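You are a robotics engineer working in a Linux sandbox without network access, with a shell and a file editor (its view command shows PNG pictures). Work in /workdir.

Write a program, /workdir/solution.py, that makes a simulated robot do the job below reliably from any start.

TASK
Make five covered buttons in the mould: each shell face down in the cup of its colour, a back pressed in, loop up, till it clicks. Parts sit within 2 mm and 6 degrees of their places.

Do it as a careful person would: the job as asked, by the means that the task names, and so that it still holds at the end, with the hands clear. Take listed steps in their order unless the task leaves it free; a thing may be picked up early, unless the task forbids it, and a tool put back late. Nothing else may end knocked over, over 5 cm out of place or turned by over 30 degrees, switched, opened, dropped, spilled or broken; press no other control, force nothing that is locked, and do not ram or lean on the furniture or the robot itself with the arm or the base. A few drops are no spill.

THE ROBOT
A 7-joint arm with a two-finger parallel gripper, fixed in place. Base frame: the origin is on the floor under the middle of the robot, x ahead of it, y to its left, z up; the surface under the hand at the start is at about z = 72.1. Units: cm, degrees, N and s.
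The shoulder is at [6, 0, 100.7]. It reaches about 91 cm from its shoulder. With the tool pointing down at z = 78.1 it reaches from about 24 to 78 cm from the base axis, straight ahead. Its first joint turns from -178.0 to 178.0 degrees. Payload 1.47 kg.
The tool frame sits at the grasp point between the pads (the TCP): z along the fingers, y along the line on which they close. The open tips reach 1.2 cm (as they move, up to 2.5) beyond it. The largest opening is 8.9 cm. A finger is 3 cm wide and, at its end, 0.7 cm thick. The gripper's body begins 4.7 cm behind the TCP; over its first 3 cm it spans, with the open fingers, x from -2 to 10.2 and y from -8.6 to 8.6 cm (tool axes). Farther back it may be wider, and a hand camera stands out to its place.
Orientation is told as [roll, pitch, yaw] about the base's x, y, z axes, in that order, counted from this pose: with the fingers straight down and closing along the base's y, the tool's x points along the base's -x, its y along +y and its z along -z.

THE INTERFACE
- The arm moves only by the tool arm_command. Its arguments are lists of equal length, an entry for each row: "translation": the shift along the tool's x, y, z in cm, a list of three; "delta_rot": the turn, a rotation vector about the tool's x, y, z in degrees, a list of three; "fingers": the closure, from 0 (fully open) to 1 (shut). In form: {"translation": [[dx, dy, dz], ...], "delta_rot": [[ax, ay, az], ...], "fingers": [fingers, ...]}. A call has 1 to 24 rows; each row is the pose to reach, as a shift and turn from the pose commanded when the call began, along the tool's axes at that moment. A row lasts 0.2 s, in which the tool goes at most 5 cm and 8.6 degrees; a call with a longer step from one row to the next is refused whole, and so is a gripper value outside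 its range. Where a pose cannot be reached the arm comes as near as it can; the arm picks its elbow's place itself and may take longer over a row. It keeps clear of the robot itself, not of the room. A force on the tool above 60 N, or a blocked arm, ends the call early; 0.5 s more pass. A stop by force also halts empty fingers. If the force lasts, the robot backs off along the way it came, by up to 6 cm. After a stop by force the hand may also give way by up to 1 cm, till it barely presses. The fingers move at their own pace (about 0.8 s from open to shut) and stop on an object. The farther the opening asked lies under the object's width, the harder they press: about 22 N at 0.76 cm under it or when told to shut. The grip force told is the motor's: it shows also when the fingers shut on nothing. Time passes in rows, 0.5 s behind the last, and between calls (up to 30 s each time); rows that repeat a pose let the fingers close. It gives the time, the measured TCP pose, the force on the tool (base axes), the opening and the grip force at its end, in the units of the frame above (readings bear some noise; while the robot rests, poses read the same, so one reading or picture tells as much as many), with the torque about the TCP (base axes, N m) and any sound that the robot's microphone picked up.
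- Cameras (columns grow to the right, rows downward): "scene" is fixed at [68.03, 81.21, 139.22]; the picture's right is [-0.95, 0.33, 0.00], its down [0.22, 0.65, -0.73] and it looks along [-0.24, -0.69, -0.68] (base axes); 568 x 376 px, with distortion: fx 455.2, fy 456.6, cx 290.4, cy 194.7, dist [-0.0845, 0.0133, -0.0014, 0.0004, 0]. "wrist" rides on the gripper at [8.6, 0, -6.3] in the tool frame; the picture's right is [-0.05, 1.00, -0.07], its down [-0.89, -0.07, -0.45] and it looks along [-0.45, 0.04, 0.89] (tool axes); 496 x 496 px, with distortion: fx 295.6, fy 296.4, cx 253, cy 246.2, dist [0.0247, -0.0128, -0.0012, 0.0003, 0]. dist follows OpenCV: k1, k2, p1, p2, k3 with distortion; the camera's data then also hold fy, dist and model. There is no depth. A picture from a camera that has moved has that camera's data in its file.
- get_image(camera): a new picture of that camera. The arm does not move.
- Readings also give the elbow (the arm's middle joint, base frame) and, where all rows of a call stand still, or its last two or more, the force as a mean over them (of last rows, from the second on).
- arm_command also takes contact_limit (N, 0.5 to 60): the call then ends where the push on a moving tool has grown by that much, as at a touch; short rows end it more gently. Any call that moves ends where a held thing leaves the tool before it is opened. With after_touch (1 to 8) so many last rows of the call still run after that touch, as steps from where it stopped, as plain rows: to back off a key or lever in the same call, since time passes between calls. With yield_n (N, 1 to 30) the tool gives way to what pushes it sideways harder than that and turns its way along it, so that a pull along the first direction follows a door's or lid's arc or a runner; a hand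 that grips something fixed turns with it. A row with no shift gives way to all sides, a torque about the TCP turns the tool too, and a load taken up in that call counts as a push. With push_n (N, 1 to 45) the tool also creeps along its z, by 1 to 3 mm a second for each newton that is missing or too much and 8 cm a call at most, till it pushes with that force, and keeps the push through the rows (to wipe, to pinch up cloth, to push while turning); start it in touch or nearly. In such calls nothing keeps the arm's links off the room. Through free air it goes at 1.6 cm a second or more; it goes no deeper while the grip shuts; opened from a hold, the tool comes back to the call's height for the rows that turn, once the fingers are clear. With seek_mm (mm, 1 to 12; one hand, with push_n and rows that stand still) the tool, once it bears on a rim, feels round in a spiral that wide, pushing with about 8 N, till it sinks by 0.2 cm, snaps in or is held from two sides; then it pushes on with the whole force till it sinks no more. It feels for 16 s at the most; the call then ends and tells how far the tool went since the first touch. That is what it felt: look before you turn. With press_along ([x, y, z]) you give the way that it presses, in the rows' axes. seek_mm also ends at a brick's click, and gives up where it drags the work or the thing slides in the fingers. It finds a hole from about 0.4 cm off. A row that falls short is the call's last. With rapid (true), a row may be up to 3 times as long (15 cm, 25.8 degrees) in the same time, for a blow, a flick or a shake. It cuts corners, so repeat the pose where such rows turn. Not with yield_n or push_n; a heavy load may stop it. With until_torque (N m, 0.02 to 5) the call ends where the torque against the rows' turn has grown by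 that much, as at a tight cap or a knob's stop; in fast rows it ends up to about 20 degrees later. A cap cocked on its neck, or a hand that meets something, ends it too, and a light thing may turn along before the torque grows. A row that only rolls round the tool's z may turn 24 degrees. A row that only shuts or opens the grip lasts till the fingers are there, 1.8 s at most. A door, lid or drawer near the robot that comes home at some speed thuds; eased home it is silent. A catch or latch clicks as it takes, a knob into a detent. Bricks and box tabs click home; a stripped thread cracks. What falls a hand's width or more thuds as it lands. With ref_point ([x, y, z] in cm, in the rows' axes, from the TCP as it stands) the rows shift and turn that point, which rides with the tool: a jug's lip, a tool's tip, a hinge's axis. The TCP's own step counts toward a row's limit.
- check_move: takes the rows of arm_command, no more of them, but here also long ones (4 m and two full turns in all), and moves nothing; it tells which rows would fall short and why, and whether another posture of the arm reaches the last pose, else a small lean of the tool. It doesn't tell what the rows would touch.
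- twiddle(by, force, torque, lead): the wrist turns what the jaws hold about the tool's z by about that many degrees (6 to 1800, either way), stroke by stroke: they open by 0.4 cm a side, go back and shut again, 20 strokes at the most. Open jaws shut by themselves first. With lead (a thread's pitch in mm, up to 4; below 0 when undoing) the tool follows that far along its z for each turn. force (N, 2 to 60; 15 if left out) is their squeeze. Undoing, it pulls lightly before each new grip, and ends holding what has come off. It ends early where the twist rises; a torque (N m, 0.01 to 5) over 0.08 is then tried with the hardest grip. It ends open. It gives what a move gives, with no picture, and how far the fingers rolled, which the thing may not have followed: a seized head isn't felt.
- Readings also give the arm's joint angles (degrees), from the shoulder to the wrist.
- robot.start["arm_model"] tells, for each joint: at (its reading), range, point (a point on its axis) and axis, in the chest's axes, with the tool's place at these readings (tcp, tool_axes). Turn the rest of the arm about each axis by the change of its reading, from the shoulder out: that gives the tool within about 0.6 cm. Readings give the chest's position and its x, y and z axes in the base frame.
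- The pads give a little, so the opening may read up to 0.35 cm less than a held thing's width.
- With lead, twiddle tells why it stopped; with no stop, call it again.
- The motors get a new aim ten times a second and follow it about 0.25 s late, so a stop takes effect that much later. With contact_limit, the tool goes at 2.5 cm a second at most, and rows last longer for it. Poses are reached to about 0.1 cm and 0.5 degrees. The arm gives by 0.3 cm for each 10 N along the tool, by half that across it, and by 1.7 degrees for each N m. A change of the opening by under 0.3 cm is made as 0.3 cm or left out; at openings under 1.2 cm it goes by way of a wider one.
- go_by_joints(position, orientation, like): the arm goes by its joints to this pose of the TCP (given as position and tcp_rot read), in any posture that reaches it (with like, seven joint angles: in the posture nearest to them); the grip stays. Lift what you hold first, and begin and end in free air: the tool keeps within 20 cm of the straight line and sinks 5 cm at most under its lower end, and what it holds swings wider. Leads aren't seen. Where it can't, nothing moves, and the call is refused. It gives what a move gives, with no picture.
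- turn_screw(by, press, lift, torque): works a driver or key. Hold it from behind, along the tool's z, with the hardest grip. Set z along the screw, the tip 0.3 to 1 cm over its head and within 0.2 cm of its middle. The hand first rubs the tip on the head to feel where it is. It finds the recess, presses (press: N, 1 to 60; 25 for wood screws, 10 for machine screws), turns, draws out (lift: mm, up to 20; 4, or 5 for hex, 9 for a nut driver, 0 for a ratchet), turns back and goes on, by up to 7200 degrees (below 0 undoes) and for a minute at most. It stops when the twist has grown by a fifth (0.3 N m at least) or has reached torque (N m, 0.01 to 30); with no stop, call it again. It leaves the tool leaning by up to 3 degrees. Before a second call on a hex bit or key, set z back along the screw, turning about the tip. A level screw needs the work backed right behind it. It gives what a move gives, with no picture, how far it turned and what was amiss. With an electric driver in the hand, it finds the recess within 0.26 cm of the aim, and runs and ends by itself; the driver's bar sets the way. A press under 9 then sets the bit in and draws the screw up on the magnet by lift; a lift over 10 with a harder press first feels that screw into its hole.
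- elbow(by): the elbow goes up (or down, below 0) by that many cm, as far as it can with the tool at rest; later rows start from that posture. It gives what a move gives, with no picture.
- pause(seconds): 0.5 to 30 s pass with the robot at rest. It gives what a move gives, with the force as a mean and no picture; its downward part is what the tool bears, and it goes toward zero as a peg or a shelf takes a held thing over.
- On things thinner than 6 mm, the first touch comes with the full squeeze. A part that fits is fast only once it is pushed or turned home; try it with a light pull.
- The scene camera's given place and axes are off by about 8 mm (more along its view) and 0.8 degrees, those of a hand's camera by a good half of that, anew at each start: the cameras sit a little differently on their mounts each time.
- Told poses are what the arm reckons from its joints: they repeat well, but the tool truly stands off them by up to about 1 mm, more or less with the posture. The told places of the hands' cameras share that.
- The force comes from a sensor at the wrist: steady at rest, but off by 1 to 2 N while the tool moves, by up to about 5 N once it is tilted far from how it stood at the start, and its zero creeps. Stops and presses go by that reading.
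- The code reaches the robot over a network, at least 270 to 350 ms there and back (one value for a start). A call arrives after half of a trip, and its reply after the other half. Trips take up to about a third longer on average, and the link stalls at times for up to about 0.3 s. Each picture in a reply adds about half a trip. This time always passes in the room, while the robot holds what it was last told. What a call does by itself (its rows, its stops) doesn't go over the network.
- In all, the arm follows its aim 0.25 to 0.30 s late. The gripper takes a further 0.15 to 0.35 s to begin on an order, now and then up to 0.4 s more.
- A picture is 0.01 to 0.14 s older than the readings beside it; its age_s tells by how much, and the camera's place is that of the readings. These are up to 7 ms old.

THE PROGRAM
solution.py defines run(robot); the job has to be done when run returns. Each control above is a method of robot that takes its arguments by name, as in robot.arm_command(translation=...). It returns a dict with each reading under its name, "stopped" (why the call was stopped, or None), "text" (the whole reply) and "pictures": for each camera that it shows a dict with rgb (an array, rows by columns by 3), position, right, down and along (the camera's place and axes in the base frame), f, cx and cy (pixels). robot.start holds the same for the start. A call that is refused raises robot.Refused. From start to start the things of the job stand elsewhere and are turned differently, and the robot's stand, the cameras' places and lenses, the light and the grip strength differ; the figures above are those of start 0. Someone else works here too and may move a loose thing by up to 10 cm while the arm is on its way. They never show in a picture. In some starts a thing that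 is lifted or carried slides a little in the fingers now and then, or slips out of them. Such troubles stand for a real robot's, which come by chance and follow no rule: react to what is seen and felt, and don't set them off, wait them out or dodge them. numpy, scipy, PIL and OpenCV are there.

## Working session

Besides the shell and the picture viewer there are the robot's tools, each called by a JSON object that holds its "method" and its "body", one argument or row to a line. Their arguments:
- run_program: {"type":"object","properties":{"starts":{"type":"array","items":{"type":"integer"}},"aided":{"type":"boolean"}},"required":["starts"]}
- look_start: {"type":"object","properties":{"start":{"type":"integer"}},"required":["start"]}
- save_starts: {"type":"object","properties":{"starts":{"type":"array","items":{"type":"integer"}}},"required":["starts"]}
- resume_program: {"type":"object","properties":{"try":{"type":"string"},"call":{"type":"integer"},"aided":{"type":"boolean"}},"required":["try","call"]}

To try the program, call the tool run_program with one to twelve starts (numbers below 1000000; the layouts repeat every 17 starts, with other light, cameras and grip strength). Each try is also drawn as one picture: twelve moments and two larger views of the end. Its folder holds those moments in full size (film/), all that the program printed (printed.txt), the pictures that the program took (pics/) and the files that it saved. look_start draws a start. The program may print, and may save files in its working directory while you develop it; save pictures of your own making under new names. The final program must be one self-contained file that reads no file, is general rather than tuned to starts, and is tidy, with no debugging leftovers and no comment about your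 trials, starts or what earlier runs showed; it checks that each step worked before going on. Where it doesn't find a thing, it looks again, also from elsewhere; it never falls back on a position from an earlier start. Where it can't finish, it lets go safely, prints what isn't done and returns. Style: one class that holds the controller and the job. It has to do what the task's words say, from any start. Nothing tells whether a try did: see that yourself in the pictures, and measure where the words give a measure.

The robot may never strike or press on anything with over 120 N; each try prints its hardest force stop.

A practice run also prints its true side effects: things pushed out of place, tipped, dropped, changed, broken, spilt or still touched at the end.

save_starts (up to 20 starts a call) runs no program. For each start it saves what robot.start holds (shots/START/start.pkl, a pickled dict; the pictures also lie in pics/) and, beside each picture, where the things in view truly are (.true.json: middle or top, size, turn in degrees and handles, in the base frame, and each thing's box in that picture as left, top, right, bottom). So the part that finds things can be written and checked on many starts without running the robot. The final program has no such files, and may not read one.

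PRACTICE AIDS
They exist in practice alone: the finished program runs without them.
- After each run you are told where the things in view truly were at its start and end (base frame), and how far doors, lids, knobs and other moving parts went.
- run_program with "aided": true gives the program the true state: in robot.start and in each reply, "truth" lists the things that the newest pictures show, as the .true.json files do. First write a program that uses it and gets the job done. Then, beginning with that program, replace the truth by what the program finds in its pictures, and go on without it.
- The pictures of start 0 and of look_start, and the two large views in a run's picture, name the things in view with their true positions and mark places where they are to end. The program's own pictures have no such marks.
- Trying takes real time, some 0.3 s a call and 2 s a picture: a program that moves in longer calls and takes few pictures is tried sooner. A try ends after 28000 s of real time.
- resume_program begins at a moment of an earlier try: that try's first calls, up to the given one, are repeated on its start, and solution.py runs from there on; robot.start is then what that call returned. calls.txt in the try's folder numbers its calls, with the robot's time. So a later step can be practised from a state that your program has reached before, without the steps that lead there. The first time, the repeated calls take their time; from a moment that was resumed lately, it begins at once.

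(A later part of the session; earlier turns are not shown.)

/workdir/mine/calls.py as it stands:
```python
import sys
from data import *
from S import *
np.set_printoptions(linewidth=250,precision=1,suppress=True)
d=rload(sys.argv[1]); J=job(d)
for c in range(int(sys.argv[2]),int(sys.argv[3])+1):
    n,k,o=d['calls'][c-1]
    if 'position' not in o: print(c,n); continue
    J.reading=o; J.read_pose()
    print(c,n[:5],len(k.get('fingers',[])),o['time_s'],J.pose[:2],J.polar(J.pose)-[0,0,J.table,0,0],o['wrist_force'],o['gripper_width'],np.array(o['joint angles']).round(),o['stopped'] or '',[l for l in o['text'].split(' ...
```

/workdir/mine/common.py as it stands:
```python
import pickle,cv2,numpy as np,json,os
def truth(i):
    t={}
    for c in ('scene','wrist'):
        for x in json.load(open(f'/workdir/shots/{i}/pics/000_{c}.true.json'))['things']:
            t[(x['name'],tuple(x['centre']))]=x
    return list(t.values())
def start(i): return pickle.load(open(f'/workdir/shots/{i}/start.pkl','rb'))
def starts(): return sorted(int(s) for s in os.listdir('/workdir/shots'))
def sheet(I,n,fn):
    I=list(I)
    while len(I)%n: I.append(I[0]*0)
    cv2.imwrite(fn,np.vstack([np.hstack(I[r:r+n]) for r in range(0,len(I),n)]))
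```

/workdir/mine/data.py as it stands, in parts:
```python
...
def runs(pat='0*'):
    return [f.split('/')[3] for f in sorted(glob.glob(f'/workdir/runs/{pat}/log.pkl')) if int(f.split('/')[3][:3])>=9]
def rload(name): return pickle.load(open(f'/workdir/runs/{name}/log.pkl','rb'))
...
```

```bash
cd /workdir/mine && for r in 107 106; do echo == $r; grep -v ' best \| track \| press \| stock \| seen \| in cup \| HEARD \| elbow \|0.00. shift 0.00 lift 0.00 .* True\| calibrate' ../runs/027_start$r/notes.txt | cut -c1-140; done
```

```text
== 107
c39 p16 t75 table 73.00 [-0.20 -0.40 0.60]
c41 p16 t84 STEP 0 False
c46 p17 t93 grip 3.75 3.77 [0.02 -0.00 0.52] 23.60
c49 p17 t99 DROP shell large 0 [0.12 -5.56] 4.00 0.00
c50 p17 t100 TROUBLE dropped on purpose None
c60 p21 t112 sight 5848 [[[47.29 23.14 1.14] 2.41 0.89] [[47.29 23.14 1.12] 2.37 0.86] [[56.83 27.22 3.03] 168.89 0.29]]
c60 p21 t112 plan False [47.22 22.05 75.32 55.84 -30.00] shift -0.80 lift 0.44 hold 0.38 False
c63 p21 t134 TROUBLE the fingers met something stopped in row 7: the force on the tool changed by as much as was asked; the commanded pose n
c72 p25 t146 sight 5804 [[[47.29 23.17 1.14] 2.55 0.85] [[47.28 23.16 1.11] 1.28 0.84] [[46.91 23.53 0.81] 38.51 0.52]]
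c72 p25 t146 plan False [46.46 23.30 74.36 139.85 0.00] shift 0.80 lift 0.00 hold 0.60 False
c75 p25 t166 TROUBLE the fingers met something stopped in row 6: the force on the tool changed by as much as was asked; the commanded pose n
c85 p29 t179 sight 5824 [[[47.28 23.14 1.13] 2.11 0.88] [[47.13 23.27 0.90] 16.39 0.65] [[47.99 22.94 0.73] 50.95 0.44]]
c85 p29 t179 plan False [46.27 23.38 75.01 -40.60 -20.00] shift -0.80 lift 0.33 hold 0.47 False
c88 p29 t200 TROUBLE the fingers met something stopped in row 6: the force on the tool changed by as much as was asked; the commanded pose n
c97 p33 t213 sight 5916 [[[47.29 23.16 1.17] 1.56 0.87] [[47.28 23.16 1.17] 1.29 0.86] [[47.53 23.69 1.02] 42.85 0.40]]
c97 p33 t213 plan False [47.68 24.23 75.32 -140.37 -30.00] shift -0.80 lift 0.40 hold 0.40 False
c101 p33 t234 grip 3.75 3.77 [1.65 0.06 0.42] 22.00
c107 p33 t251 set down [42.71 30.00 73.00 70.00 -30.00] -0.03 1.82
c117 p37 t264 sight 5118 [[[42.64 30.07 -0.06] 3.61 0.81] [[56.80 27.19 3.06] 167.32 0.31] [[42.52 29.99 0.69] 44.65 0.29]]
c117 p37 t264 STEP 0 False
c123 p38 t289 grip 3.72 3.77 [0.01 -0.01 0.54] 28.00
c128 p39 t301 shell rest 0.06
c131 p40 t304 STEP 1 False
c136 p41 t316 grip 3.69 3.77 [0.07 0.05 0.55] 27.90
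c139 p41 t321 DROP shell large 1 [-6.61 -1.38] 4.00 0.00
c140 p41 t323 TROUBLE dropped on purpose None
c149 p45 t334 sight 5292 [[[52.66 28.75 1.14] 0.46 0.91] [[52.66 28.76 1.14] 0.35 0.82] [[52.95 28.60 1.10] 30.44 0.42]]
c149 p45 t334 plan False [51.69 28.38 75.36 -10.62 -20.00] shift -0.80 lift 0.67 hold 0.15 False
c153 p45 t358 grip 2.79 3.77 [1.35 0.03 1.19] 0.00
c154 p45 t360 TROUBLE the fingers missed the part None
c163 p49 t371 sight 5399 [[[52.60 28.81 1.20] 1.74 0.92] [[52.75 28.76 1.93] 39.24 0.47] [[55.58 21.32 2.81] 170.48 0.36]]
c163 p49 t371 plan False [52.23 29.82 75.48 -103.01 -25.00] shift -0.80 lift 0.63 hold 0.20 False
c167 p49 t394 grip 2.85 3.77 [1.51 -0.07 0.57] 0.20
c168 p49 t395 TROUBLE the fingers missed the part None
c177 p53 t408 sight 5213 [[[54.61 30.89 1.15] 2.76 0.88] [[54.62 30.89 1.14] 2.09 0.86] [[55.58 21.42 2.68] 176.64 0.30]]
c181 p53 t430 grip 3.75 3.77 [-0.04 0.13 0.24] 23.20
c186 p53 t442 set down [42.71 29.98 73.00 -110.00 0.00] -0.16 3.16
c196 p57 t455 sight 5351 [[[42.85 30.02 -0.04] 1.61 0.88] [[55.65 21.43 2.65] 174.26 0.30] [[42.68 29.93 0.74] 34.76 0.28]]
c196 p57 t455 STEP 1 False
c201 p58 t478 grip 3.72 3.77 [-0.01 -0.01 0.50] 22.30
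c206 p59 t490 shell rest 0.10
c209 p60 t493 STEP 2 False
c209 p60 t493 plan False [37.76 50.20 73.64 -127.53 -20.00] shift 0.00 lift 0.07 hold 0.41 False
c211 p61 t498 plan False [37.78 50.19 73.64 -127.51 -20.00] shift 0.00 lift 0.07 hold 0.41 False
c214 p61 t504 grip 3.75 3.77 [0.41 -0.11 0.51] 22.80
c219 p61 t516 set down [38.70 36.01 73.00 -110.00 -20.00] -0.01 0.30
c226 p62 t528 grip 3.75 3.77 [0.07 -0.06 0.56] 27.50
c229 p62 t534 DROP shell large 2 [-0.02 -0.21] 4.00 0.00
c230 p62 t536 TROUBLE dropped on purpose None
c239 p66 t546 sight 4854 [[[52.56 22.05 2.04] 35.79 0.87] [[54.24 15.67 2.70] 175.09 0.26] [[54.09 15.73 2.25] 9.28 0.23]]
c239 p66 t546 plan False [53.11 21.84 76.05 -36.68 35.00] shift 0.80 lift 0.45 hold 0.34 False
c243 p66 t568 grip 3.84 3.77 [-1.05 -0.09 0.51] 0.10
c244 p66 t569 TROUBLE the part slipped out of the fingers stopped in row 1: the held thing left the tool; the commanded pose is now the meas
c253 p70 t580 sight 4899 [[[52.52 22.01 2.00] 35.36 0.84] [[53.99 15.36 1.90] 19.87 0.34] [[51.93 22.10 0.97] 32.16 0.30]]
c253 p70 t580 plan False [51.43 22.25 75.51 141.81 10.00] shift 0.40 lift 0.49 hold 0.29 False
c258 p70 t607 grip 3.75 3.77 [-1.16 -0.02 0.28] 27.30
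c264 p70 t622 set down [64.70 20.01 73.00 90.00 45.00] -0.01 0.56
c274 p74 t634 sight 4783 [[[64.83 19.79 -0.04] 1.86 0.91] [[65.03 19.92 0.30] 29.41 0.39] [[54.49 15.73 2.24] 24.18 0.33]]
c274 p74 t634 STEP 2 False
c279 p75 t657 grip 3.75 3.77 [0.01 -0.01 0.56] 22.80
c284 p76 t668 shell rest 0.02
c287 p77 t671 STEP 3 False
c292 p78 t681 grip 2.85 2.88 [-0.00 0.05 0.66] 22.00
c295 p78 t687 DROP shell small 3 [-5.97 -0.99] 4.00 0.00
c296 p78 t688 TROUBLE dropped on purpose None
c305 p82 t698 sight 4069 [[[52.95 27.90 1.15] 4.88 0.86] [[52.90 28.13 1.86] 46.16 0.54] [[52.99 27.31 0.98] 50.13 0.42]]
c305 p82 t698 plan False [53.95 28.05 75.51 -24.28 30.00] shift 0.80 lift 0.57 hold 0.28 False
c310 p82 t722 grip 2.85 2.88 [-1.63 0.09 0.68] 27.40
c315 p82 t733 set down [42.72 30.00 73.00 -60.00 25.00] -0.08 2.12
c325 p86 t746 sight 4649 [[[42.88 30.14 -0.06] 7.37 0.81] [[50.32 25.52 1.75] 14.37 0.31] [[50.05 25.71 2.25] 16.95 0.29]]
c325 p86 t746 STEP 3 False
c330 p87 t768 grip 2.88 2.88 [-0.02 -0.06 0.64] 23.30
c335 p88 t780 shell rest 0.01
c338 p89 t782 STEP 4 False
c343 p90 t792 grip 2.88 2.88 [0.04 -0.06 0.56] 22.40
c348 p91 t803 shell rest 0.11
c351 p92 t806 STEP 0 True
c357 p93 t819 grip 0.48 0.38 [-0.02 0.01 0.68] 26.10
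c362 p94 t830 back rest 0.16
c372 p94 t846 STEP 1 True
c378 p95 t857 grip 0.00 0.38 [0.02 0.02 0.72] 22.60
c379 p95 t859 TROUBLE the fingers missed the part None
c380 p95 t860 STEP 1 True
c389 p98 t875 grip 0.48 0.38 [-0.07 -0.01 0.78] 26.40
c392 p98 t882 DROP back large 1 [6.10 -1.09] 5.10 0.00
c393 p98 t884 TROUBLE dropped on purpose None
c402 p102 t895 sight 5262 [[[50.25 16.17 1.24] 1.48 0.56] [[50.25 16.18 1.24] 1.54 0.52] [[55.68 21.72 2.30] 158.80 0.34]]
c410 p106 t911 sight 4802 [[[50.23 16.19 1.23] 3.17 0.56] [[50.23 16.19 1.23] 2.99 0.54] [[55.77 21.28 2.54] 159.87 0.40]]
c410 p106 t911 plan True [49.58 15.45 75.71 25.89 -20.00] shift -0.80 lift 0.42 hold 0.46 False
c414 p106 t927 grip 0.48 0.38 [1.41 0.01 1.09] 26.60
c419 p106 t939 set down [62.74 14.00 73.00 20.00 -15.00] 0.27 2.59
c429 p110 t954 sight 5078 [[[62.40 13.86 0.04] 1.79 1.00] [[55.51 21.71 2.09] 157.38 0.42] [[54.41 15.26 2.59] 23.11 0.36]]
c430 p111 t954 STEP 1 True
c435 p112 t972 grip 0.48 0.38 [-0.01 0.06 0.74] 26.50
c440 p113 t983 back rest 0.15
c447 p113 t994 STEP 2 True
c447 p113 t994 plan True [72.07 -4.08 73.73 -22.47 0.00] shift 0.00 lift 0.00 hold 0.86 False
c449 p114 t999 plan True [72.08 -4.06 73.73 -23.49 0.00] shift 0.00 lift 0.00 hold 0.86 False
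c452 p114 t1006 grip 0.48 0.38 [-0.03 0.03 0.78] 26.30
c457 p114 t1017 set down [64.72 -0.02 73.00 -20.00 0.00] -0.04 0.10
c464 p115 t1029 grip 0.48 0.38 [0.02 0.02 0.76] 26.60
c469 p116 t1040 back rest 0.14
c477 p116 t1052 STEP 3 True
c482 p117 t1062 grip 0.48 0.38 [-0.00 0.04 0.75] 26.50
c485 p117 t1069 DROP back small 3 [0.06 -3.71] 5.10 0.00
c486 p117 t1071 TROUBLE dropped on purpose None
c495 p121 t1081 sight 4186 [[[48.92 22.76 1.44] 30.01 0.35] [[56.53 12.76 1.81] 123.47 0.34] [[49.04 19.51 2.19] 144.38 0.33]]
c504 p125 t1098 sight 4174 [[[48.93 22.74 1.29] 28.51 0.39] [[49.54 19.81 2.02] 149.44 0.33] [[49.22 19.42 2.69] 146.67 0.32]]
c528 p136 t1140 sight 6595 [[[49.31 19.58 2.99] 165.94 0.39] [[55.95 13.03 0.52] 22.34 0.34] [[58.18 19.68 0.02] 72.70 0.31]]
c536 p140 t1168 sight 4207 [[[49.33 20.03 2.26] 141.44 0.32] [[47.02 21.65 1.92] 120.28 0.30] [[55.18 12.32 1.91] 112.19 0.30]]
c545 p144 t1185 sight 3977 [[[48.90 22.74 1.27] 2.78 0.47] [[49.54 19.87 2.30] 145.80 0.38] [[50.13 22.24 1.89] 52.76 0.30]]
c553 p148 t1200 sight 2918 [[[48.95 22.71 1.39] 9.86 0.43] [[56.73 15.52 1.69] 76.32 0.41] [[48.88 19.80 2.05] 152.49 0.41]]
c561 p152 t1217 sight 4282 [[[49.52 19.85 2.12] 143.38 0.37] [[48.89 22.78 1.52] 44.81 0.36] [[48.19 23.26 3.04] 61.11 0.32]]
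c569 p156 t1234 sight 3482 [[[48.90 22.75 1.23] 7.72 0.50] [[57.71 20.30 1.93] 76.21 0.43] [[58.04 21.59 1.57] 79.77 0.42]]
c577 p160 t1249 sight 4280 [[[49.57 19.79 2.20] 146.61 0.38] [[48.90 22.77 1.42] 39.83 0.36] [[47.88 22.55 2.70] 38.47 0.31]]
c586 p164 t1269 sight 4075 [[[59.18 27.03 1.58] 76.01 0.35] [[59.02 26.12 1.39] 76.44 0.35] [[49.00 19.34 2.20] 158.92 0.34]]
c596 p168 t1292 sight 3912 [[[49.34 19.48 2.73] 161.52 0.38] [[47.58 24.56 1.94] 119.09 0.36] [[59.10 28.92 1.47] 58.43 0.35]]
c596 p168 t1292 GIVE UP
c596 p168 t1292 TROUBLE given up None
c596 p168 t1292 STEP 4 True
c596 p168 t1292 plan True [72.63 1.95 73.88 144.59 -15.00] shift 0.80 lift 0.33 hold 0.54 False
c601 p170 t1310 plan True [72.65 1.92 73.88 142.62 -15.00] shift 0.80 lift 0.33 hold 0.54 False
c605 p170 t1320 grip 0.48 0.38 [-0.32 -0.00 0.98] 26.30
c610 p170 t1331 set down [64.74 9.99 73.00 130.00 -15.00] -0.02 0.10
c617 p171 t1343 grip 0.48 0.38 [-0.05 0.01 0.79] 26.40
c620 p171 t1349 DROP back small 4 [-0.19 -1.96] 5.10 0.00
c621 p171 t1350 TROUBLE dropped on purpose None
c630 p175 t1361 sight 3827 [[[51.03 22.42 1.52] 15.91 0.51] [[48.95 22.74 1.29] 14.87 0.50] [[49.35 19.48 2.97] 149.21 0.34]]
c638 p179 t1375 sight 3789 [[[51.05 22.44 1.51] 16.12 0.46] [[48.94 22.73 1.34] 17.47 0.44] [[48.96 19.64 2.29] 150.19 0.35]]
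c662 p190 t1417 sight 6153 [[[51.03 22.39 1.51] 16.89 0.47] [[48.83 22.96 1.76] 14.34 0.37] [[55.92 12.99 0.56] 19.57 0.36]]
c670 p194 t1443 sight 3650 [[[51.02 22.44 1.53] 14.52 0.50] [[48.91 22.74 1.28] 6.41 0.46] [[49.54 19.65 2.13] 142.31 0.34]]
c678 p198 t1460 sight 3688 [[[51.03 22.49 1.52] 17.45 0.57] [[48.91 22.80 1.26] 1.89 0.52] [[49.54 19.87 2.21] 142.70 0.39]]
c678 p198 t1460 plan True [51.28 23.20 75.80 -104.11 -10.00] shift -0.80 lift 0.48 hold 0.39 False
c682 p198 t1475 grip 0.00 0.38 [0.96 0.58 1.69] 21.80
c683 p198 t1477 TROUBLE the fingers missed the part None
c692 p202 t1489 sight 3776 [[[48.87 22.76 1.35] 29.87 0.38] [[48.95 19.75 2.14] 147.14 0.36] [[50.73 21.51 3.24] 102.51 0.32]]
c700 p206 t1503 sight 3718 [[[48.41 23.39 2.34] 84.88 0.36] [[46.93 21.53 1.87] 117.68 0.34] [[49.46 19.46 2.35] 150.85 0.34]]
c724 p217 t1545 sight 5860 [[[50.90 22.19 1.39] 38.54 0.37] [[49.30 19.78 1.72] 29.97 0.35] [[49.30 19.81 3.03] 168.72 0.34]]
c732 p221 t1571 sight 3682 [[[48.94 22.65 1.79] 31.16 0.37] [[48.81 22.81 1.25] 38.15 0.36] [[47.04 21.63 2.01] 120.70 0.32]]
c740 p225 t1586 sight 3666 [[[48.85 22.77 1.28] 3.68 0.50] [[49.59 19.72 2.03] 149.50 0.35] [[50.68 22.14 1.73] 52.64 0.31]]
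c740 p225 t1586 plan True [49.08 23.64 75.78 54.08 40.00] shift 0.40 lift 0.31 hold 0.63 False
c743 p225 t1601 TROUBLE the fingers met something stopped in row 8: the force on the tool changed by as much as was asked; the commanded pos
c752 p229 t1611 sight 3626 [[[48.91 22.74 1.43] 27.43 0.38] [[56.58 12.85 1.86] 121.45 0.38] [[49.31 19.38 2.23] 147.30 0.34]]
c760 p233 t1626 sight 3665 [[[48.95 22.72 1.40] 18.96 0.42] [[49.59 19.60 2.49] 140.86 0.34] [[58.03 19.22 2.42] 108.57 0.33]]
c784 p244 t1668 sight 6002 [[[49.81 22.44 1.76] 27.38 0.35] [[49.37 19.66 2.97] 166.90 0.35] [[50.82 22.36 1.36] 34.85 0.33]]
c792 p248 t1694 sight 3882 [[[51.20 22.50 1.22] 5.34 0.48] [[56.62 14.69 1.36] 77.93 0.43] [[48.90 22.73 1.42] 23.89 0.43]]
c800 p252 t1711 sight 3683 [[[48.91 22.74 1.28] 10.38 0.47] [[51.23 22.49 1.23] 5.11 0.47] [[49.03 19.50 2.07] 148.17 0.40]]
c808 p256 t1726 sight 3457 [[[51.24 22.47 1.25] 4.76 0.56] [[49.48 19.64 3.10] 162.79 0.42] [[56.70 15.12 1.98] 76.72 0.36]]
c816 p260 t1742 sight 3735 [[[51.23 22.48 1.21] 4.55 0.48] [[49.51 19.72 1.92] 138.61 0.39] [[48.94 22.73 1.57] 30.14 0.37]]
c824 p264 t1757 sight 3451 [[[51.24 22.49 1.20] 6.67 0.58] [[59.11 29.02 1.65] 61.25 0.37] [[49.07 19.44 2.21] 154.41 0.30]]
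c832 p268 t1773 sight 3886 [[[49.12 22.62 1.22] 48.85 0.37] [[49.33 19.45 2.79] 150.68 0.32] [[49.35 19.92 1.96] 134.06 0.32]]
c841 p272 t1793 sight 3380 [[[57.70 29.53 1.48] 77.17 0.34] [[59.24 28.81 1.46] 56.76 0.33] [[49.78 22.66 1.73] 28.68 0.31]]
c850 p276 t1811 sight 3794 [[[51.18 22.51 1.28] 22.45 0.44] [[49.40 19.45 2.62] 160.21 0.41] [[48.92 22.90 1.62] 36.14 0.36]]
c850 p276 t1811 GIVE UP
c850 p276 t1811 TROUBLE given up None
c865 p284 t1833 cpu 467.34
== 106
c38 p16 t72 table 71.06 [0.00 0.00 0.40]
c40 p16 t81 STEP 0 False
c45 p17 t90 grip 3.56 3.56 [0.02 0.08 0.49] 21.60
c50 p18 t102 shell rest 0.10
c53 p19 t106 STEP 1 False
c58 p20 t116 grip 3.52 3.56 [0.03 -0.02 0.57] 26.70
c62 p20 t122 DROP shell large 1 [-6.43 -1.19] 4.00 0.00
c63 p20 t124 TROUBLE dropped on purpose None
c72 p24 t135 sight 4308 [[[43.37 33.12 1.12] 1.84 0.91] [[43.01 33.29 0.95] 37.25 0.39] [[43.64 33.12 1.61] 51.15 0.35]]
c72 p24 t135 plan False [43.61 32.03 73.25 59.61 -30.00] shift -0.80 lift 0.35 hold 0.42 False
c75 p24 t154 TROUBLE the fingers met something stopped in row 7: the force on the tool changed by as much as was asked; the commanded pose n
c84 p28 t167 sight 4049 [[[43.37 33.11 1.12] 2.57 0.93] [[43.36 33.13 1.14] 4.10 0.92] [[43.29 33.14 1.12] 12.34 0.61]]
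c84 p28 t167 plan False [43.51 34.23 73.41 43.76 35.00] shift 0.80 lift 0.42 hold 0.36 False
c88 p28 t188 grip 3.56 3.56 [-1.63 -0.12 0.42] 22.30
c93 p28 t200 set down [37.61 39.84 71.06 60.00 35.00] -0.08 2.66
c103 p32 t213 sight 3137 [[[37.71 39.76 -0.04] 2.05 0.87] [[37.71 39.77 -0.05] 1.56 0.75] [[50.89 34.41 4.22] 157.73 0.23]]
c103 p32 t213 STEP 1 False
c109 p33 t236 grip 3.56 3.56 [0.04 -0.06 0.53] 27.00
c114 p34 t248 shell rest 0.06
c117 p35 t251 STEP 2 False
c122 p36 t261 grip 3.56 3.56 [0.05 -0.00 0.59] 21.60
c127 p37 t275 shell rest 0.00
c130 p38 t279 STEP 3 False
c130 p38 t279 plan False [75.26 7.58 71.63 -151.21 -10.00] shift 0.00 lift 0.00 hold 0.45 False
c133 p39 t290 plan False [75.31 7.57 71.63 -151.20 -10.00] shift 0.00 lift 0.00 hold 0.45 False
c136 p39 t297 grip 2.72 2.72 [0.16 -0.03 0.56] 26.30
c142 p39 t310 set down [57.64 17.81 71.06 -120.00 -10.00] -0.01 0.28
c149 p40 t322 grip 2.72 2.72 [0.04 -0.04 0.63] 22.10
c152 p40 t328 DROP shell small 3 [5.79 -0.97] 4.00 0.00
c153 p40 t330 TROUBLE dropped on purpose None
c162 p44 t341 sight 3376 [[[54.39 28.87 1.10] 1.50 0.83] [[54.39 28.87 1.11] 1.27 0.79] [[45.68 30.15 1.46] 46.48 0.38]]
c162 p44 t341 plan False [53.50 28.26 73.31 3.83 -25.00] shift -0.80 lift 0.47 hold 0.32 False
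c166 p44 t363 grip 2.68 2.72 [1.49 0.00 0.60] 26.70
c171 p44 t374 set down [49.64 19.81 71.06 0.00 -25.00] -0.04 1.18
c181 p48 t389 sight 3393 [[[49.63 19.77 0.02] 1.24 0.76] [[49.62 19.77 -0.01] 1.93 0.69] [[46.10 30.47 1.73] 11.88 0.27]]
c181 p48 t389 STEP 3 False
c186 p49 t410 grip 2.68 2.72 [0.03 0.02 0.53] 22.20
c191 p50 t422 shell rest 0.22
c194 p51 t424 STEP 4 False
c199 p52 t435 grip 2.68 2.72 [-0.07 -0.03 0.62] 21.30
c204 p53 t447 shell rest 0.04
c207 p54 t451 STEP 0 True
c212 p55 t461 grip 0.48 0.36 [-0.01 -0.00 0.69] 25.00
c217 p56 t473 back rest 0.14
c222 p56 t480 STEP 1 True
c227 p57 t489 grip 0.48 0.36 [0.03 -0.00 0.61] 25.20
c230 p57 t496 DROP back large 1 [-0.23 -0.98] 5.10 0.00
c231 p57 t498 TROUBLE dropped on purpose None
c240 p61 t507 sight 4540 [[[49.37 31.30 1.84] 29.52 0.74] [[49.37 31.30 1.84] 29.48 0.74] [[45.18 39.11 1.35] 75.09 0.45]]
c240 p61 t507 plan True [49.08 30.59 74.15 -0.38 0.00] shift 0.00 lift 0.76 hold 0.05 False
c244 p61 t521 grip 0.60 0.36 [0.46 -0.49 1.61] 0.00
c245 p61 t522 TROUBLE the part slipped out of the fingers None
c254 p65 t534 sight 4503 [[[48.98 31.93 2.02] 36.73 0.69] [[52.11 36.29 1.50] 73.22 0.43] [[51.10 36.66 1.58] 73.26 0.41]]
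c254 p65 t534 plan False [49.21 32.78 73.63 32.14 30.00] shift 0.80 lift 0.53 hold 0.29 False
c259 p65 t552 grip 2.20 3.05 [-1.06 0.03 0.57] 0.00
c260 p65 t554 TROUBLE the fingers missed the part None
c269 p69 t563 sight 4341 [[[49.03 31.91 2.00] 36.27 0.70] [[49.02 31.92 1.89] 31.82 0.59] [[50.52 34.24 2.89] 36.41 0.38]]
c269 p69 t563 plan False [49.32 32.73 73.58 30.01 30.00] shift 0.80 lift 0.49 hold 0.32 False
c273 p69 t578 grip 2.40 3.05 [-1.03 0.02 0.04] 17.70
c274 p69 t579 TROUBLE the fingers missed the part None
c283 p73 t590 sight 4342 [[[48.85 32.24 1.94] 32.94 0.64] [[50.97 34.56 1.97] 150.05 0.37] [[48.67 32.01 2.44] 31.79 0.35]]
c283 p73 t590 plan False [48.30 31.06 73.76 -147.94 35.00] shift 0.80 lift 0.62 hold 0.24 False
c288 p73 t610 grip 3.00 3.05 [-1.45 0.00 -0.08] 26.40
c293 p73 t625 set down [35.67 45.86 71.06 -90.00 60.00] -0.02 13.98
c303 p77 t639 sight 2199 [[[35.66 46.00 0.08] 1.99 1.00] [[35.66 46.04 0.75] 35.28 0.31] [[48.43 37.48 2.10] 67.36 0.27]]
c303 p77 t639 STEP 1 True
c308 p78 t652 grip 0.48 0.36 [-0.04 -0.02 0.63] 25.00
c313 p79 t663 back rest 0.13
c321 p79 t675 STEP 2 True
c326 p80 t687 grip 0.48 0.36 [-0.01 -0.00 0.70] 25.30
c329 p80 t694 DROP back large 2 [0.15 -4.79] 5.10 0.00
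c330 p80 t695 TROUBLE dropped on purpose None
c339 p84 t706 sight 4051 [[[47.96 27.65 1.21] 1.67 0.70] [[56.14 32.11 2.54] 162.18 0.35] [[56.26 32.40 2.03] 158.11 0.32]]
c339 p84 t706 plan True [47.58 26.60 73.75 34.67 -25.00] shift -0.80 lift 0.39 hold 0.44 False
c343 p84 t720 grip 0.48 0.36 [1.68 -0.02 0.86] 25.30
c348 p84 t732 set down [47.68 19.89 71.06 10.00 -25.00] 0.05 1.93
c358 p88 t744 sight 3897 [[[47.72 19.94 0.12] 0.99 1.00] [[55.93 32.58 2.63] 165.34 0.45] [[56.23 32.71 2.12] 166.82 0.38]]
c358 p88 t744 STEP 2 True
c363 p89 t760 grip 0.48 0.36 [-0.01 -0.04 0.72] 25.10
c368 p90 t771 back rest 0.14
c375 p90 t782 STEP 3 True
c381 p91 t792 grip 0.48 0.36 [-0.03 -0.00 0.66] 24.50
c386 p92 t803 back rest 0.11
c392 p92 t812 STEP 4 True
c398 p93 t823 grip 0.48 0.36 [0.01 -0.03 0.73] 25.30
c401 p93 t829 DROP back small 4 [-0.01 -4.01] 5.10 0.00
c402 p93 t830 TROUBLE dropped on purpose None
c412 p97 t842 sight 2893 [[[48.32 28.43 1.17] 4.34 0.54] [[58.31 31.89 1.16] 72.13 0.39] [[48.42 27.67 3.19] 69.40 0.35]]
c420 p101 t857 sight 2694 [[[48.34 28.41 1.22] 4.74 0.47] [[52.82 36.22 1.05] 63.09 0.33] [[51.58 28.56 1.98] 144.17 0.33]]
c444 p112 t898 sight 4884 [[[48.37 28.34 1.25] 9.25 0.43] [[51.47 28.39 2.81] 167.14 0.41] [[51.56 28.20 2.38] 159.57 0.34]]
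c452 p116 t925 sight 2980 [[[48.34 28.43 1.25] 4.59 0.53] [[51.67 28.40 1.96] 156.30 0.32] [[51.22 28.11 2.41] 156.49 0.31]]
c460 p120 t940 sight 3117 [[[48.33 28.43 1.21] 6.20 0.53] [[57.07 34.69 0.78] 68.11 0.36] [[51.64 28.35 2.45] 149.45 0.36]]
c460 p120 t940 plan True [47.41 28.80 73.70 121.29 35.00] shift 0.80 lift 0.14 hold 0.52 False
c464 p120 t955 grip 1.28 0.36 [-1.58 0.04 0.53] 27.10
c470 p120 t967 set down [49.71 19.96 71.06 120.00 30.00] 0.14 2.40
c480 p124 t981 sight 2808 [[[49.65 20.02 0.09] 0.73 1.00] [[51.66 28.78 2.34] 159.32 0.33] [[51.67 28.80 2.29] 158.56 0.32]]
c480 p124 t981 STEP 4 True
c485 p125 t995 grip 0.48 0.36 [-0.02 0.05 0.72] 24.90
c490 p126 t1007 back rest 0.11
c500 p128 t1018 cpu 188.78
```

```bash
cd /workdir/mine && python3 - <<'E'
from data import *
for r in runs('027*'):
    d=rload(r)
    for i,(n,k,o) in enumerate(d['calls']):
        if o.get('stopped') and 'as much as' not in o['stopped']: print(r,i+1,o['stopped'][:90],o['wrist_force'])
E
grep -h 'surge' ../runs/027_*/notes.txt | awk '{print $4,$5,$6}' | sort | uniq -c; grep -h 'press\|surge\|HEARD' ../runs/027_start107/notes.txt | head -12 | cut -c1-150
for c in 63 75 88; do python3 calls.py 027_start107 $c $c | cut -c1-120; done;  python3 calls.py 027_start106 75 75 | cut -c1-120
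grep -v ' best \| track \| press \| stock \| seen \| in cup \| elbow \|0.00. shift 0.00 lift 0.00 .* True\| calibrate' ../runs/027_start102/notes.txt | cut -c1-112 | sed -n '/DROP back/,$p'
```

```text
027_start102 273 stopped in row 2: the held thing left the tool; the commanded pose is now the measured one [0.8, 0.2, 0.0]
027_start102 519 stopped in row 3: the held thing left the tool; the commanded pose is now the measured one [-0.1, 0.4, 0.3]
027_start102 627 stopped in row 4: the held thing left the tool; the commanded pose is now the measured one [-0.2, 1.0, -0.4]
027_start106 244 stopped in row 1: the force on the tool passed its limit at 60 N (the readings are from af [0.2, -1.0, 0.9]
027_start107 167 stopped in row 2: the held thing left the tool; the commanded pose is now the measured one [0.1, -0.4, 0.9]
027_start107 244 stopped in row 1: the held thing left the tool; the commanded pose is now the measured one [-0.2, -0.3, -0.7]
c363 p94 t832 press [0.44 0.58 3.33] [56.77 27.21 78.73] [-0.20 0.50 -156.70] 0.48
c364 p94 t833 press [-0.07 0.27 8.79] [56.77 27.23 78.72] [0.10 0.40 -156.70] 0.48
c365 p94 t835 press [-0.17 -0.39 12.90] [56.79 27.23 78.71] [-0.10 0.10 -156.70] 0.48
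c366 p94 t836 press [0.02 0.00 17.23] [56.79 27.23 78.68] [-0.10 0.50 -156.70] 0.48
c367 p94 t837 press [1.46 0.27 19.31] [56.74 27.21 78.46] [0.00 0.30 -156.80] 0.48
c368 p94 t839 press [0.75 0.04 21.35] [56.72 27.20 78.34] [0.00 0.30 -156.80] 0.48
c369 p94 t840 HEARD [heard: snap]
c369 p94 t840 press [2.07 1.21 24.89] [56.71 27.21 78.24] [-0.10 0.40 -156.70] 0.48
c441 p113 t984 press [-0.02 0.01 3.89] [55.49 21.43 78.75] [0.20 0.10 -136.40] 0.48
c442 p113 t986 press [-0.42 -0.16 9.83] [55.49 21.42 78.72] [0.10 0.20 -136.40] 0.48
c443 p113 t987 press [0.32 -0.14 13.94] [55.49 21.44 78.69] [0.00 0.10 -136.40] 0.48
c444 p113 t989 HEARD [heard: snap]
63 arm_c 7 134.2 [47.4 22.5] [ 47.1  28.5   3.   55.7 -29.6] [0.1, -0.3, 0.9] 4.95 [ 25.  33.  16. 105. -31.  69. -26.] 
75 arm_c 6 165.9 [46.5 23.3] [ 46.8  29.9   2.2 140.    0. ] [0.0, -0.1, 0.5] 4.95 [  -4.   22.   33.  128.  -21.   35. 
88 arm_c 6 200.5 [46.6 23.4] [ 46.8  30.    2.8 -40.5 -19.9] [0.1, -0.4, 0.4] 4.95 [ 10.  29.  16. 111.   5.  58.  32.] 
75 arm_c 7 154.5 [43.6 32.5] [ 49.7  40.9   3.   59.3 -30. ] [0.2, 0.8, -0.3] 4.72 [ 47.  38.   5.  99. -28.  67. -32.] 
c215 p53 t473 DROP back large 0 [0.00 -0.71] 4.20 0.00
c216 p53 t475 TROUBLE dropped on purpose None
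c225 p57 t486 sight 5768 [[[59.17 19.94 2.01] 30.55 0.81] [[64.96 22.05 2.02] 69.58 0.39] [[59.46 19.49 0.76] 27
c225 p57 t486 plan True [58.61 19.34 75.42 -11.17 0.00] shift 0.00 lift 0.83 hold 0.02 False
c229 p57 t502 grip 0.06 0.37 [0.55 -0.53 1.39] 23.20
c230 p57 t504 TROUBLE the fingers missed the part None
c240 p61 t518 sight 5532 [[[59.13 20.32 2.08] 33.14 0.77] [[59.13 20.32 2.08] 33.12 0.76] [[63.66 24.06 0.84] 74
c240 p61 t518 plan False [59.66 21.08 75.52 29.61 40.00] shift 0.80 lift 1.13 hold -0.13 False
c245 p61 t535 grip 2.27 3.20 [-1.59 0.10 0.45] 0.00
c246 p61 t536 TROUBLE the fingers missed the part None
c255 p65 t548 sight 5493 [[[59.04 20.29 2.02] 31.93 0.78] [[59.05 20.29 1.99] 31.80 0.73] [[62.11 22.41 2.17] 15
c255 p65 t548 plan True [58.36 19.77 75.46 144.32 0.00] shift 0.00 lift 0.89 hold -0.03 False
c259 p65 t564 grip 0.03 0.37 [-0.48 0.64 1.44] 22.80
c260 p65 t566 TROUBLE the fingers missed the part None
c269 p69 t579 sight 5560 [[[59.06 20.29 2.00] 31.26 0.76] [[59.07 20.29 1.99] 31.67 0.74] [[65.74 18.15 2.51] 15
c269 p69 t579 plan True [58.35 19.84 75.42 19.26 0.00] shift 0.00 lift 0.86 hold -0.01 False
c273 p69 t593 grip 0.00 0.37 [0.83 0.15 1.33] 22.40
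c274 p69 t594 TROUBLE the fingers missed the part None
c283 p73 t605 sight 5495 [[[59.19 19.87 1.96] 28.72 0.71] [[59.19 19.87 1.95] 28.35 0.70] [[61.93 22.59 2.31] 15
c283 p73 t605 plan True [58.64 19.32 75.32 113.86 0.00] shift 0.00 lift 0.76 hold 0.09 False
c287 p73 t620 grip 0.16 0.37 [-0.09 0.67 1.46] 24.70
c288 p73 t622 TROUBLE the fingers missed the part None
c297 p77 t633 sight 5624 [[[59.40 19.94 2.07] 32.50 0.85] [[65.80 17.71 2.85] 160.10 0.40] [[62.13 22.26 2.45] 1
c297 p77 t633 plan False [59.98 20.65 75.52 29.58 40.00] shift 0.80 lift 1.13 hold -0.13 False
c301 p77 t648 grip 2.27 3.20 [-1.56 0.10 0.51] 0.00
c302 p77 t650 TROUBLE the fingers missed the part None
c311 p81 t661 sight 5507 [[[59.39 19.94 2.08] 32.77 0.80] [[59.38 19.95 2.03] 31.63 0.76] [[62.10 22.45 2.20] 15
c311 p81 t661 plan False [59.97 20.64 75.42 28.29 35.00] shift 0.80 lift 1.13 hold -0.15 False
c315 p81 t675 grip 2.27 3.20 [-1.50 -0.01 0.52] 0.20
c316 p81 t677 TROUBLE the fingers missed the part None
c317 p81 t678 STEP 0 True
c322 p82 t689 grip 0.51 0.37 [0.03 -0.03 0.74] 26.90
c328 p83 t705 back rest 0.11
c330 p83 t708 HEARD [heard: snap]
c333 p83 t712 STEP 1 True
c333 p83 t712 plan True [51.00 47.83 72.84 -67.61 -10.00] shift 0.00 lift 0.03 hold 0.83 False
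c335 p84 t717 plan True [51.02 47.92 72.84 -68.65 -10.00] shift 0.00 lift 0.03 hold 0.83 False
c338 p84 t723 grip 0.48 0.37 [0.29 -0.01 0.79] 26.70
c343 p84 t735 set down [51.66 34.40 72.08 -70.00 -10.00] -0.05 0.30
c350 p85 t747 grip 0.48 0.37 [0.00 0.05 0.72] 26.00
c353 p85 t753 DROP back large 1 [0.02 -4.82] 5.10 0.00
c354 p85 t754 TROUBLE dropped on purpose None
c363 p89 t765 sight 5185 [[[59.44 19.92 2.10] 31.65 0.81] [[56.12 17.19 1.35] 1.53 0.68] [[62.20 22.44 2.21] 159
c363 p89 t765 plan True [59.95 19.09 76.35 -33.11 35.00] shift 0.80 lift 1.07 hold -0.02 False
c368 p89 t782 grip 0.00 0.37 [-1.75 -0.60 1.39] 22.60
c369 p89 t784 TROUBLE the fingers missed the part None
c378 p93 t794 sight 5231 [[[59.40 19.93 2.07] 33.26 0.74] [[59.40 19.93 2.07] 33.14 0.73] [[56.10 17.21 1.36] 2.
c378 p93 t794 plan False [59.89 20.35 74.73 20.72 5.00] shift 0.80 lift 0.99 hold -0.21 False
c382 p93 t809 grip 2.30 3.20 [-0.67 -0.01 0.54] 0.30
c383 p93 t811 TROUBLE the fingers missed the part None
c392 p97 t823 sight 5037 [[[59.28 19.88 2.05] 31.53 0.76] [[56.05 17.23 1.30] 1.64 0.60] [[62.08 22.41 2.20] 159
c392 p97 t823 plan True [58.68 19.29 75.48 63.90 0.00] shift 0.00 lift 0.87 hold -0.02 False
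c396 p97 t837 grip 0.00 0.37 [0.56 0.48 1.50] 21.90
c397 p97 t839 TROUBLE the fingers missed the part None
c406 p101 t852 sight 4904 [[[58.97 19.84 1.96] 27.91 0.76] [[56.04 17.23 1.28] 3.37 0.66] [[62.05 22.11 2.27] 15
c406 p101 t852 plan True [58.56 18.96 75.30 90.77 0.00] shift -0.40 lift 0.73 hold 0.12 False
c410 p101 t866 grip 0.13 0.37 [0.63 0.51 1.55] 23.30
c411 p101 t867 TROUBLE the fingers missed the part None
c420 p105 t878 sight 5053 [[[59.24 19.86 2.01] 30.46 0.85] [[59.25 19.86 2.02] 30.11 0.77] [[56.05 17.23 1.29] 3
c420 p105 t878 plan True [58.76 20.35 76.22 71.04 35.00] shift 0.80 lift 1.02 hold 0.02 False
c424 p105 t891 grip 0.00 0.37 [-1.72 0.41 1.58] 21.70
c425 p105 t892 TROUBLE the fingers missed the part None
c434 p109 t904 sight 4917 [[[58.98 19.83 1.93] 27.99 0.76] [[56.06 17.22 1.27] 3.23 0.65] [[62.07 22.10 2.25] 15
c434 p109 t904 plan True [57.94 19.55 75.28 143.63 0.00] shift 0.40 lift 0.74 hold 0.12 False
c438 p109 t917 grip 0.19 0.37 [-0.82 0.49 1.40] 24.90
c439 p109 t918 TROUBLE the fingers missed the part None
c449 p113 t931 sight 5104 [[[59.16 20.41 2.07] 33.47 0.78] [[59.16 20.41 2.07] 33.36 0.71] [[56.07 17.23 1.28] 2
c449 p113 t931 plan False [59.78 20.99 74.89 21.12 25.00] shift 0.80 lift 0.80 hold 0.05 False
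c453 p113 t946 grip 2.30 3.20 [-1.07 0.03 0.38] 0.00
c454 p113 t948 TROUBLE the fingers missed the part None
c455 p113 t950 STEP 1 True
c455 p113 t950 plan True [79.22 21.73 72.96 -30.46 15.00] shift -0.40 lift 0.23 hold 0.63 False
c489 p129 t1009 plan True [79.21 21.73 72.96 -29.47 15.00] shift -0.40 lift 0.23 hold 0.63 False
c491 p130 t1013 TROUBLE the part was not found upright on the table None
c500 p134 t1027 sight 5073 [[[59.09 20.40 2.07] 33.36 0.71] [[59.08 20.40 2.07] 33.19 0.70] [[56.07 17.21 1.28] 
c500 p134 t1027 plan False [58.05 19.63 75.01 17.49 -25.00] shift -0.80 lift 0.92 hold -0.06 False
c504 p134 t1042 grip 2.30 3.20 [1.50 0.04 0.28] 0.20
c505 p134 t1044 TROUBLE the fingers missed the part None
c514 p138 t1055 sight 4968 [[[59.12 20.96 2.21] 38.94 0.71] [[59.11 20.99 2.09] 36.81 0.64] [[56.05 17.21 1.27] 
c514 p138 t1055 plan False [59.71 21.40 74.76 13.57 15.00] shift 0.80 lift 0.75 hold 0.05 False
c518 p138 t1071 grip 2.91 3.20 [-0.81 0.02 0.26] 23.90
c519 p138 t1072 TROUBLE the part slipped out of the fingers stopped in row 3: the held thing left the tool; the 
c528 p142 t1082 sight 4995 [[[59.05 20.28 2.02] 30.81 0.70] [[56.06 17.20 1.29] 2.33 0.61] [[58.98 20.07 2.40] 2
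c528 p142 t1082 plan True [59.24 19.09 76.25 -60.75 35.00] shift 0.80 lift 1.03 hold 0.01 False
c532 p142 t1100 grip 0.00 0.37 [-2.06 -0.61 1.33] 21.80
c533 p142 t1101 TROUBLE the fingers missed the part None
c543 p146 t1113 sight 4994 [[[56.09 17.23 1.34] 2.81 0.66] [[59.28 20.44 2.04] 32.31 0.62] [[61.84 22.64 2.22] 1
c543 p146 t1113 plan True [56.57 16.52 74.82 -69.93 35.00] shift 0.40 lift 0.30 hold 0.61 False
c547 p146 t1129 grip 0.48 0.37 [-1.55 -0.03 0.67] 26.70
c552 p146 t1140 set down [53.68 8.39 72.08 -70.00 35.00] 0.13 2.71
c562 p150 t1153 sight 4498 [[[53.66 8.34 0.13] 1.71 0.98] [[59.25 20.42 2.04] 30.32 0.72] [[61.73 22.53 2.63] 16
c563 p151 t1153 STEP 1 True
c569 p152 t1171 grip 0.48 0.37 [-0.01 0.04 0.83] 26.00
c574 p153 t1181 back rest 0.13
c578 p153 t1187 HEARD [heard: snap]
c581 p153 t1192 STEP 2 True
c609 p166 t1239 plan True [79.22 21.75 72.96 -33.47 15.00] shift -0.40 lift 0.23 hold 0.63 False
c611 p167 t1244 TROUBLE the part was not found upright on the table None
c619 p171 t1258 sight 4241 [[[59.16 20.39 2.03] 33.10 0.65] [[59.06 20.68 1.57] 32.77 0.37] [[59.90 16.94 2.47] 
c619 p171 t1258 plan False [59.60 20.77 74.61 16.42 0.00] shift 0.80 lift 0.97 hold -0.20 False
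c623 p171 t1274 grip 2.85 3.20 [-0.59 -0.03 0.50] 21.50
c627 p171 t1283 TROUBLE the part slipped out of the fingers stopped in row 4: the held thing left the tool; the 
c636 p175 t1297 sight 4800 [[[55.36 11.30 0.76] 1.34 0.99] [[55.36 11.30 0.76] 1.38 0.98] [[59.06 20.35 2.00] 27
c636 p175 t1297 Traceback (most recent call last): |   File "solution.py", line 1532, in run |     try: J.work()
c636 p175 t1297 cpu 252.77
```

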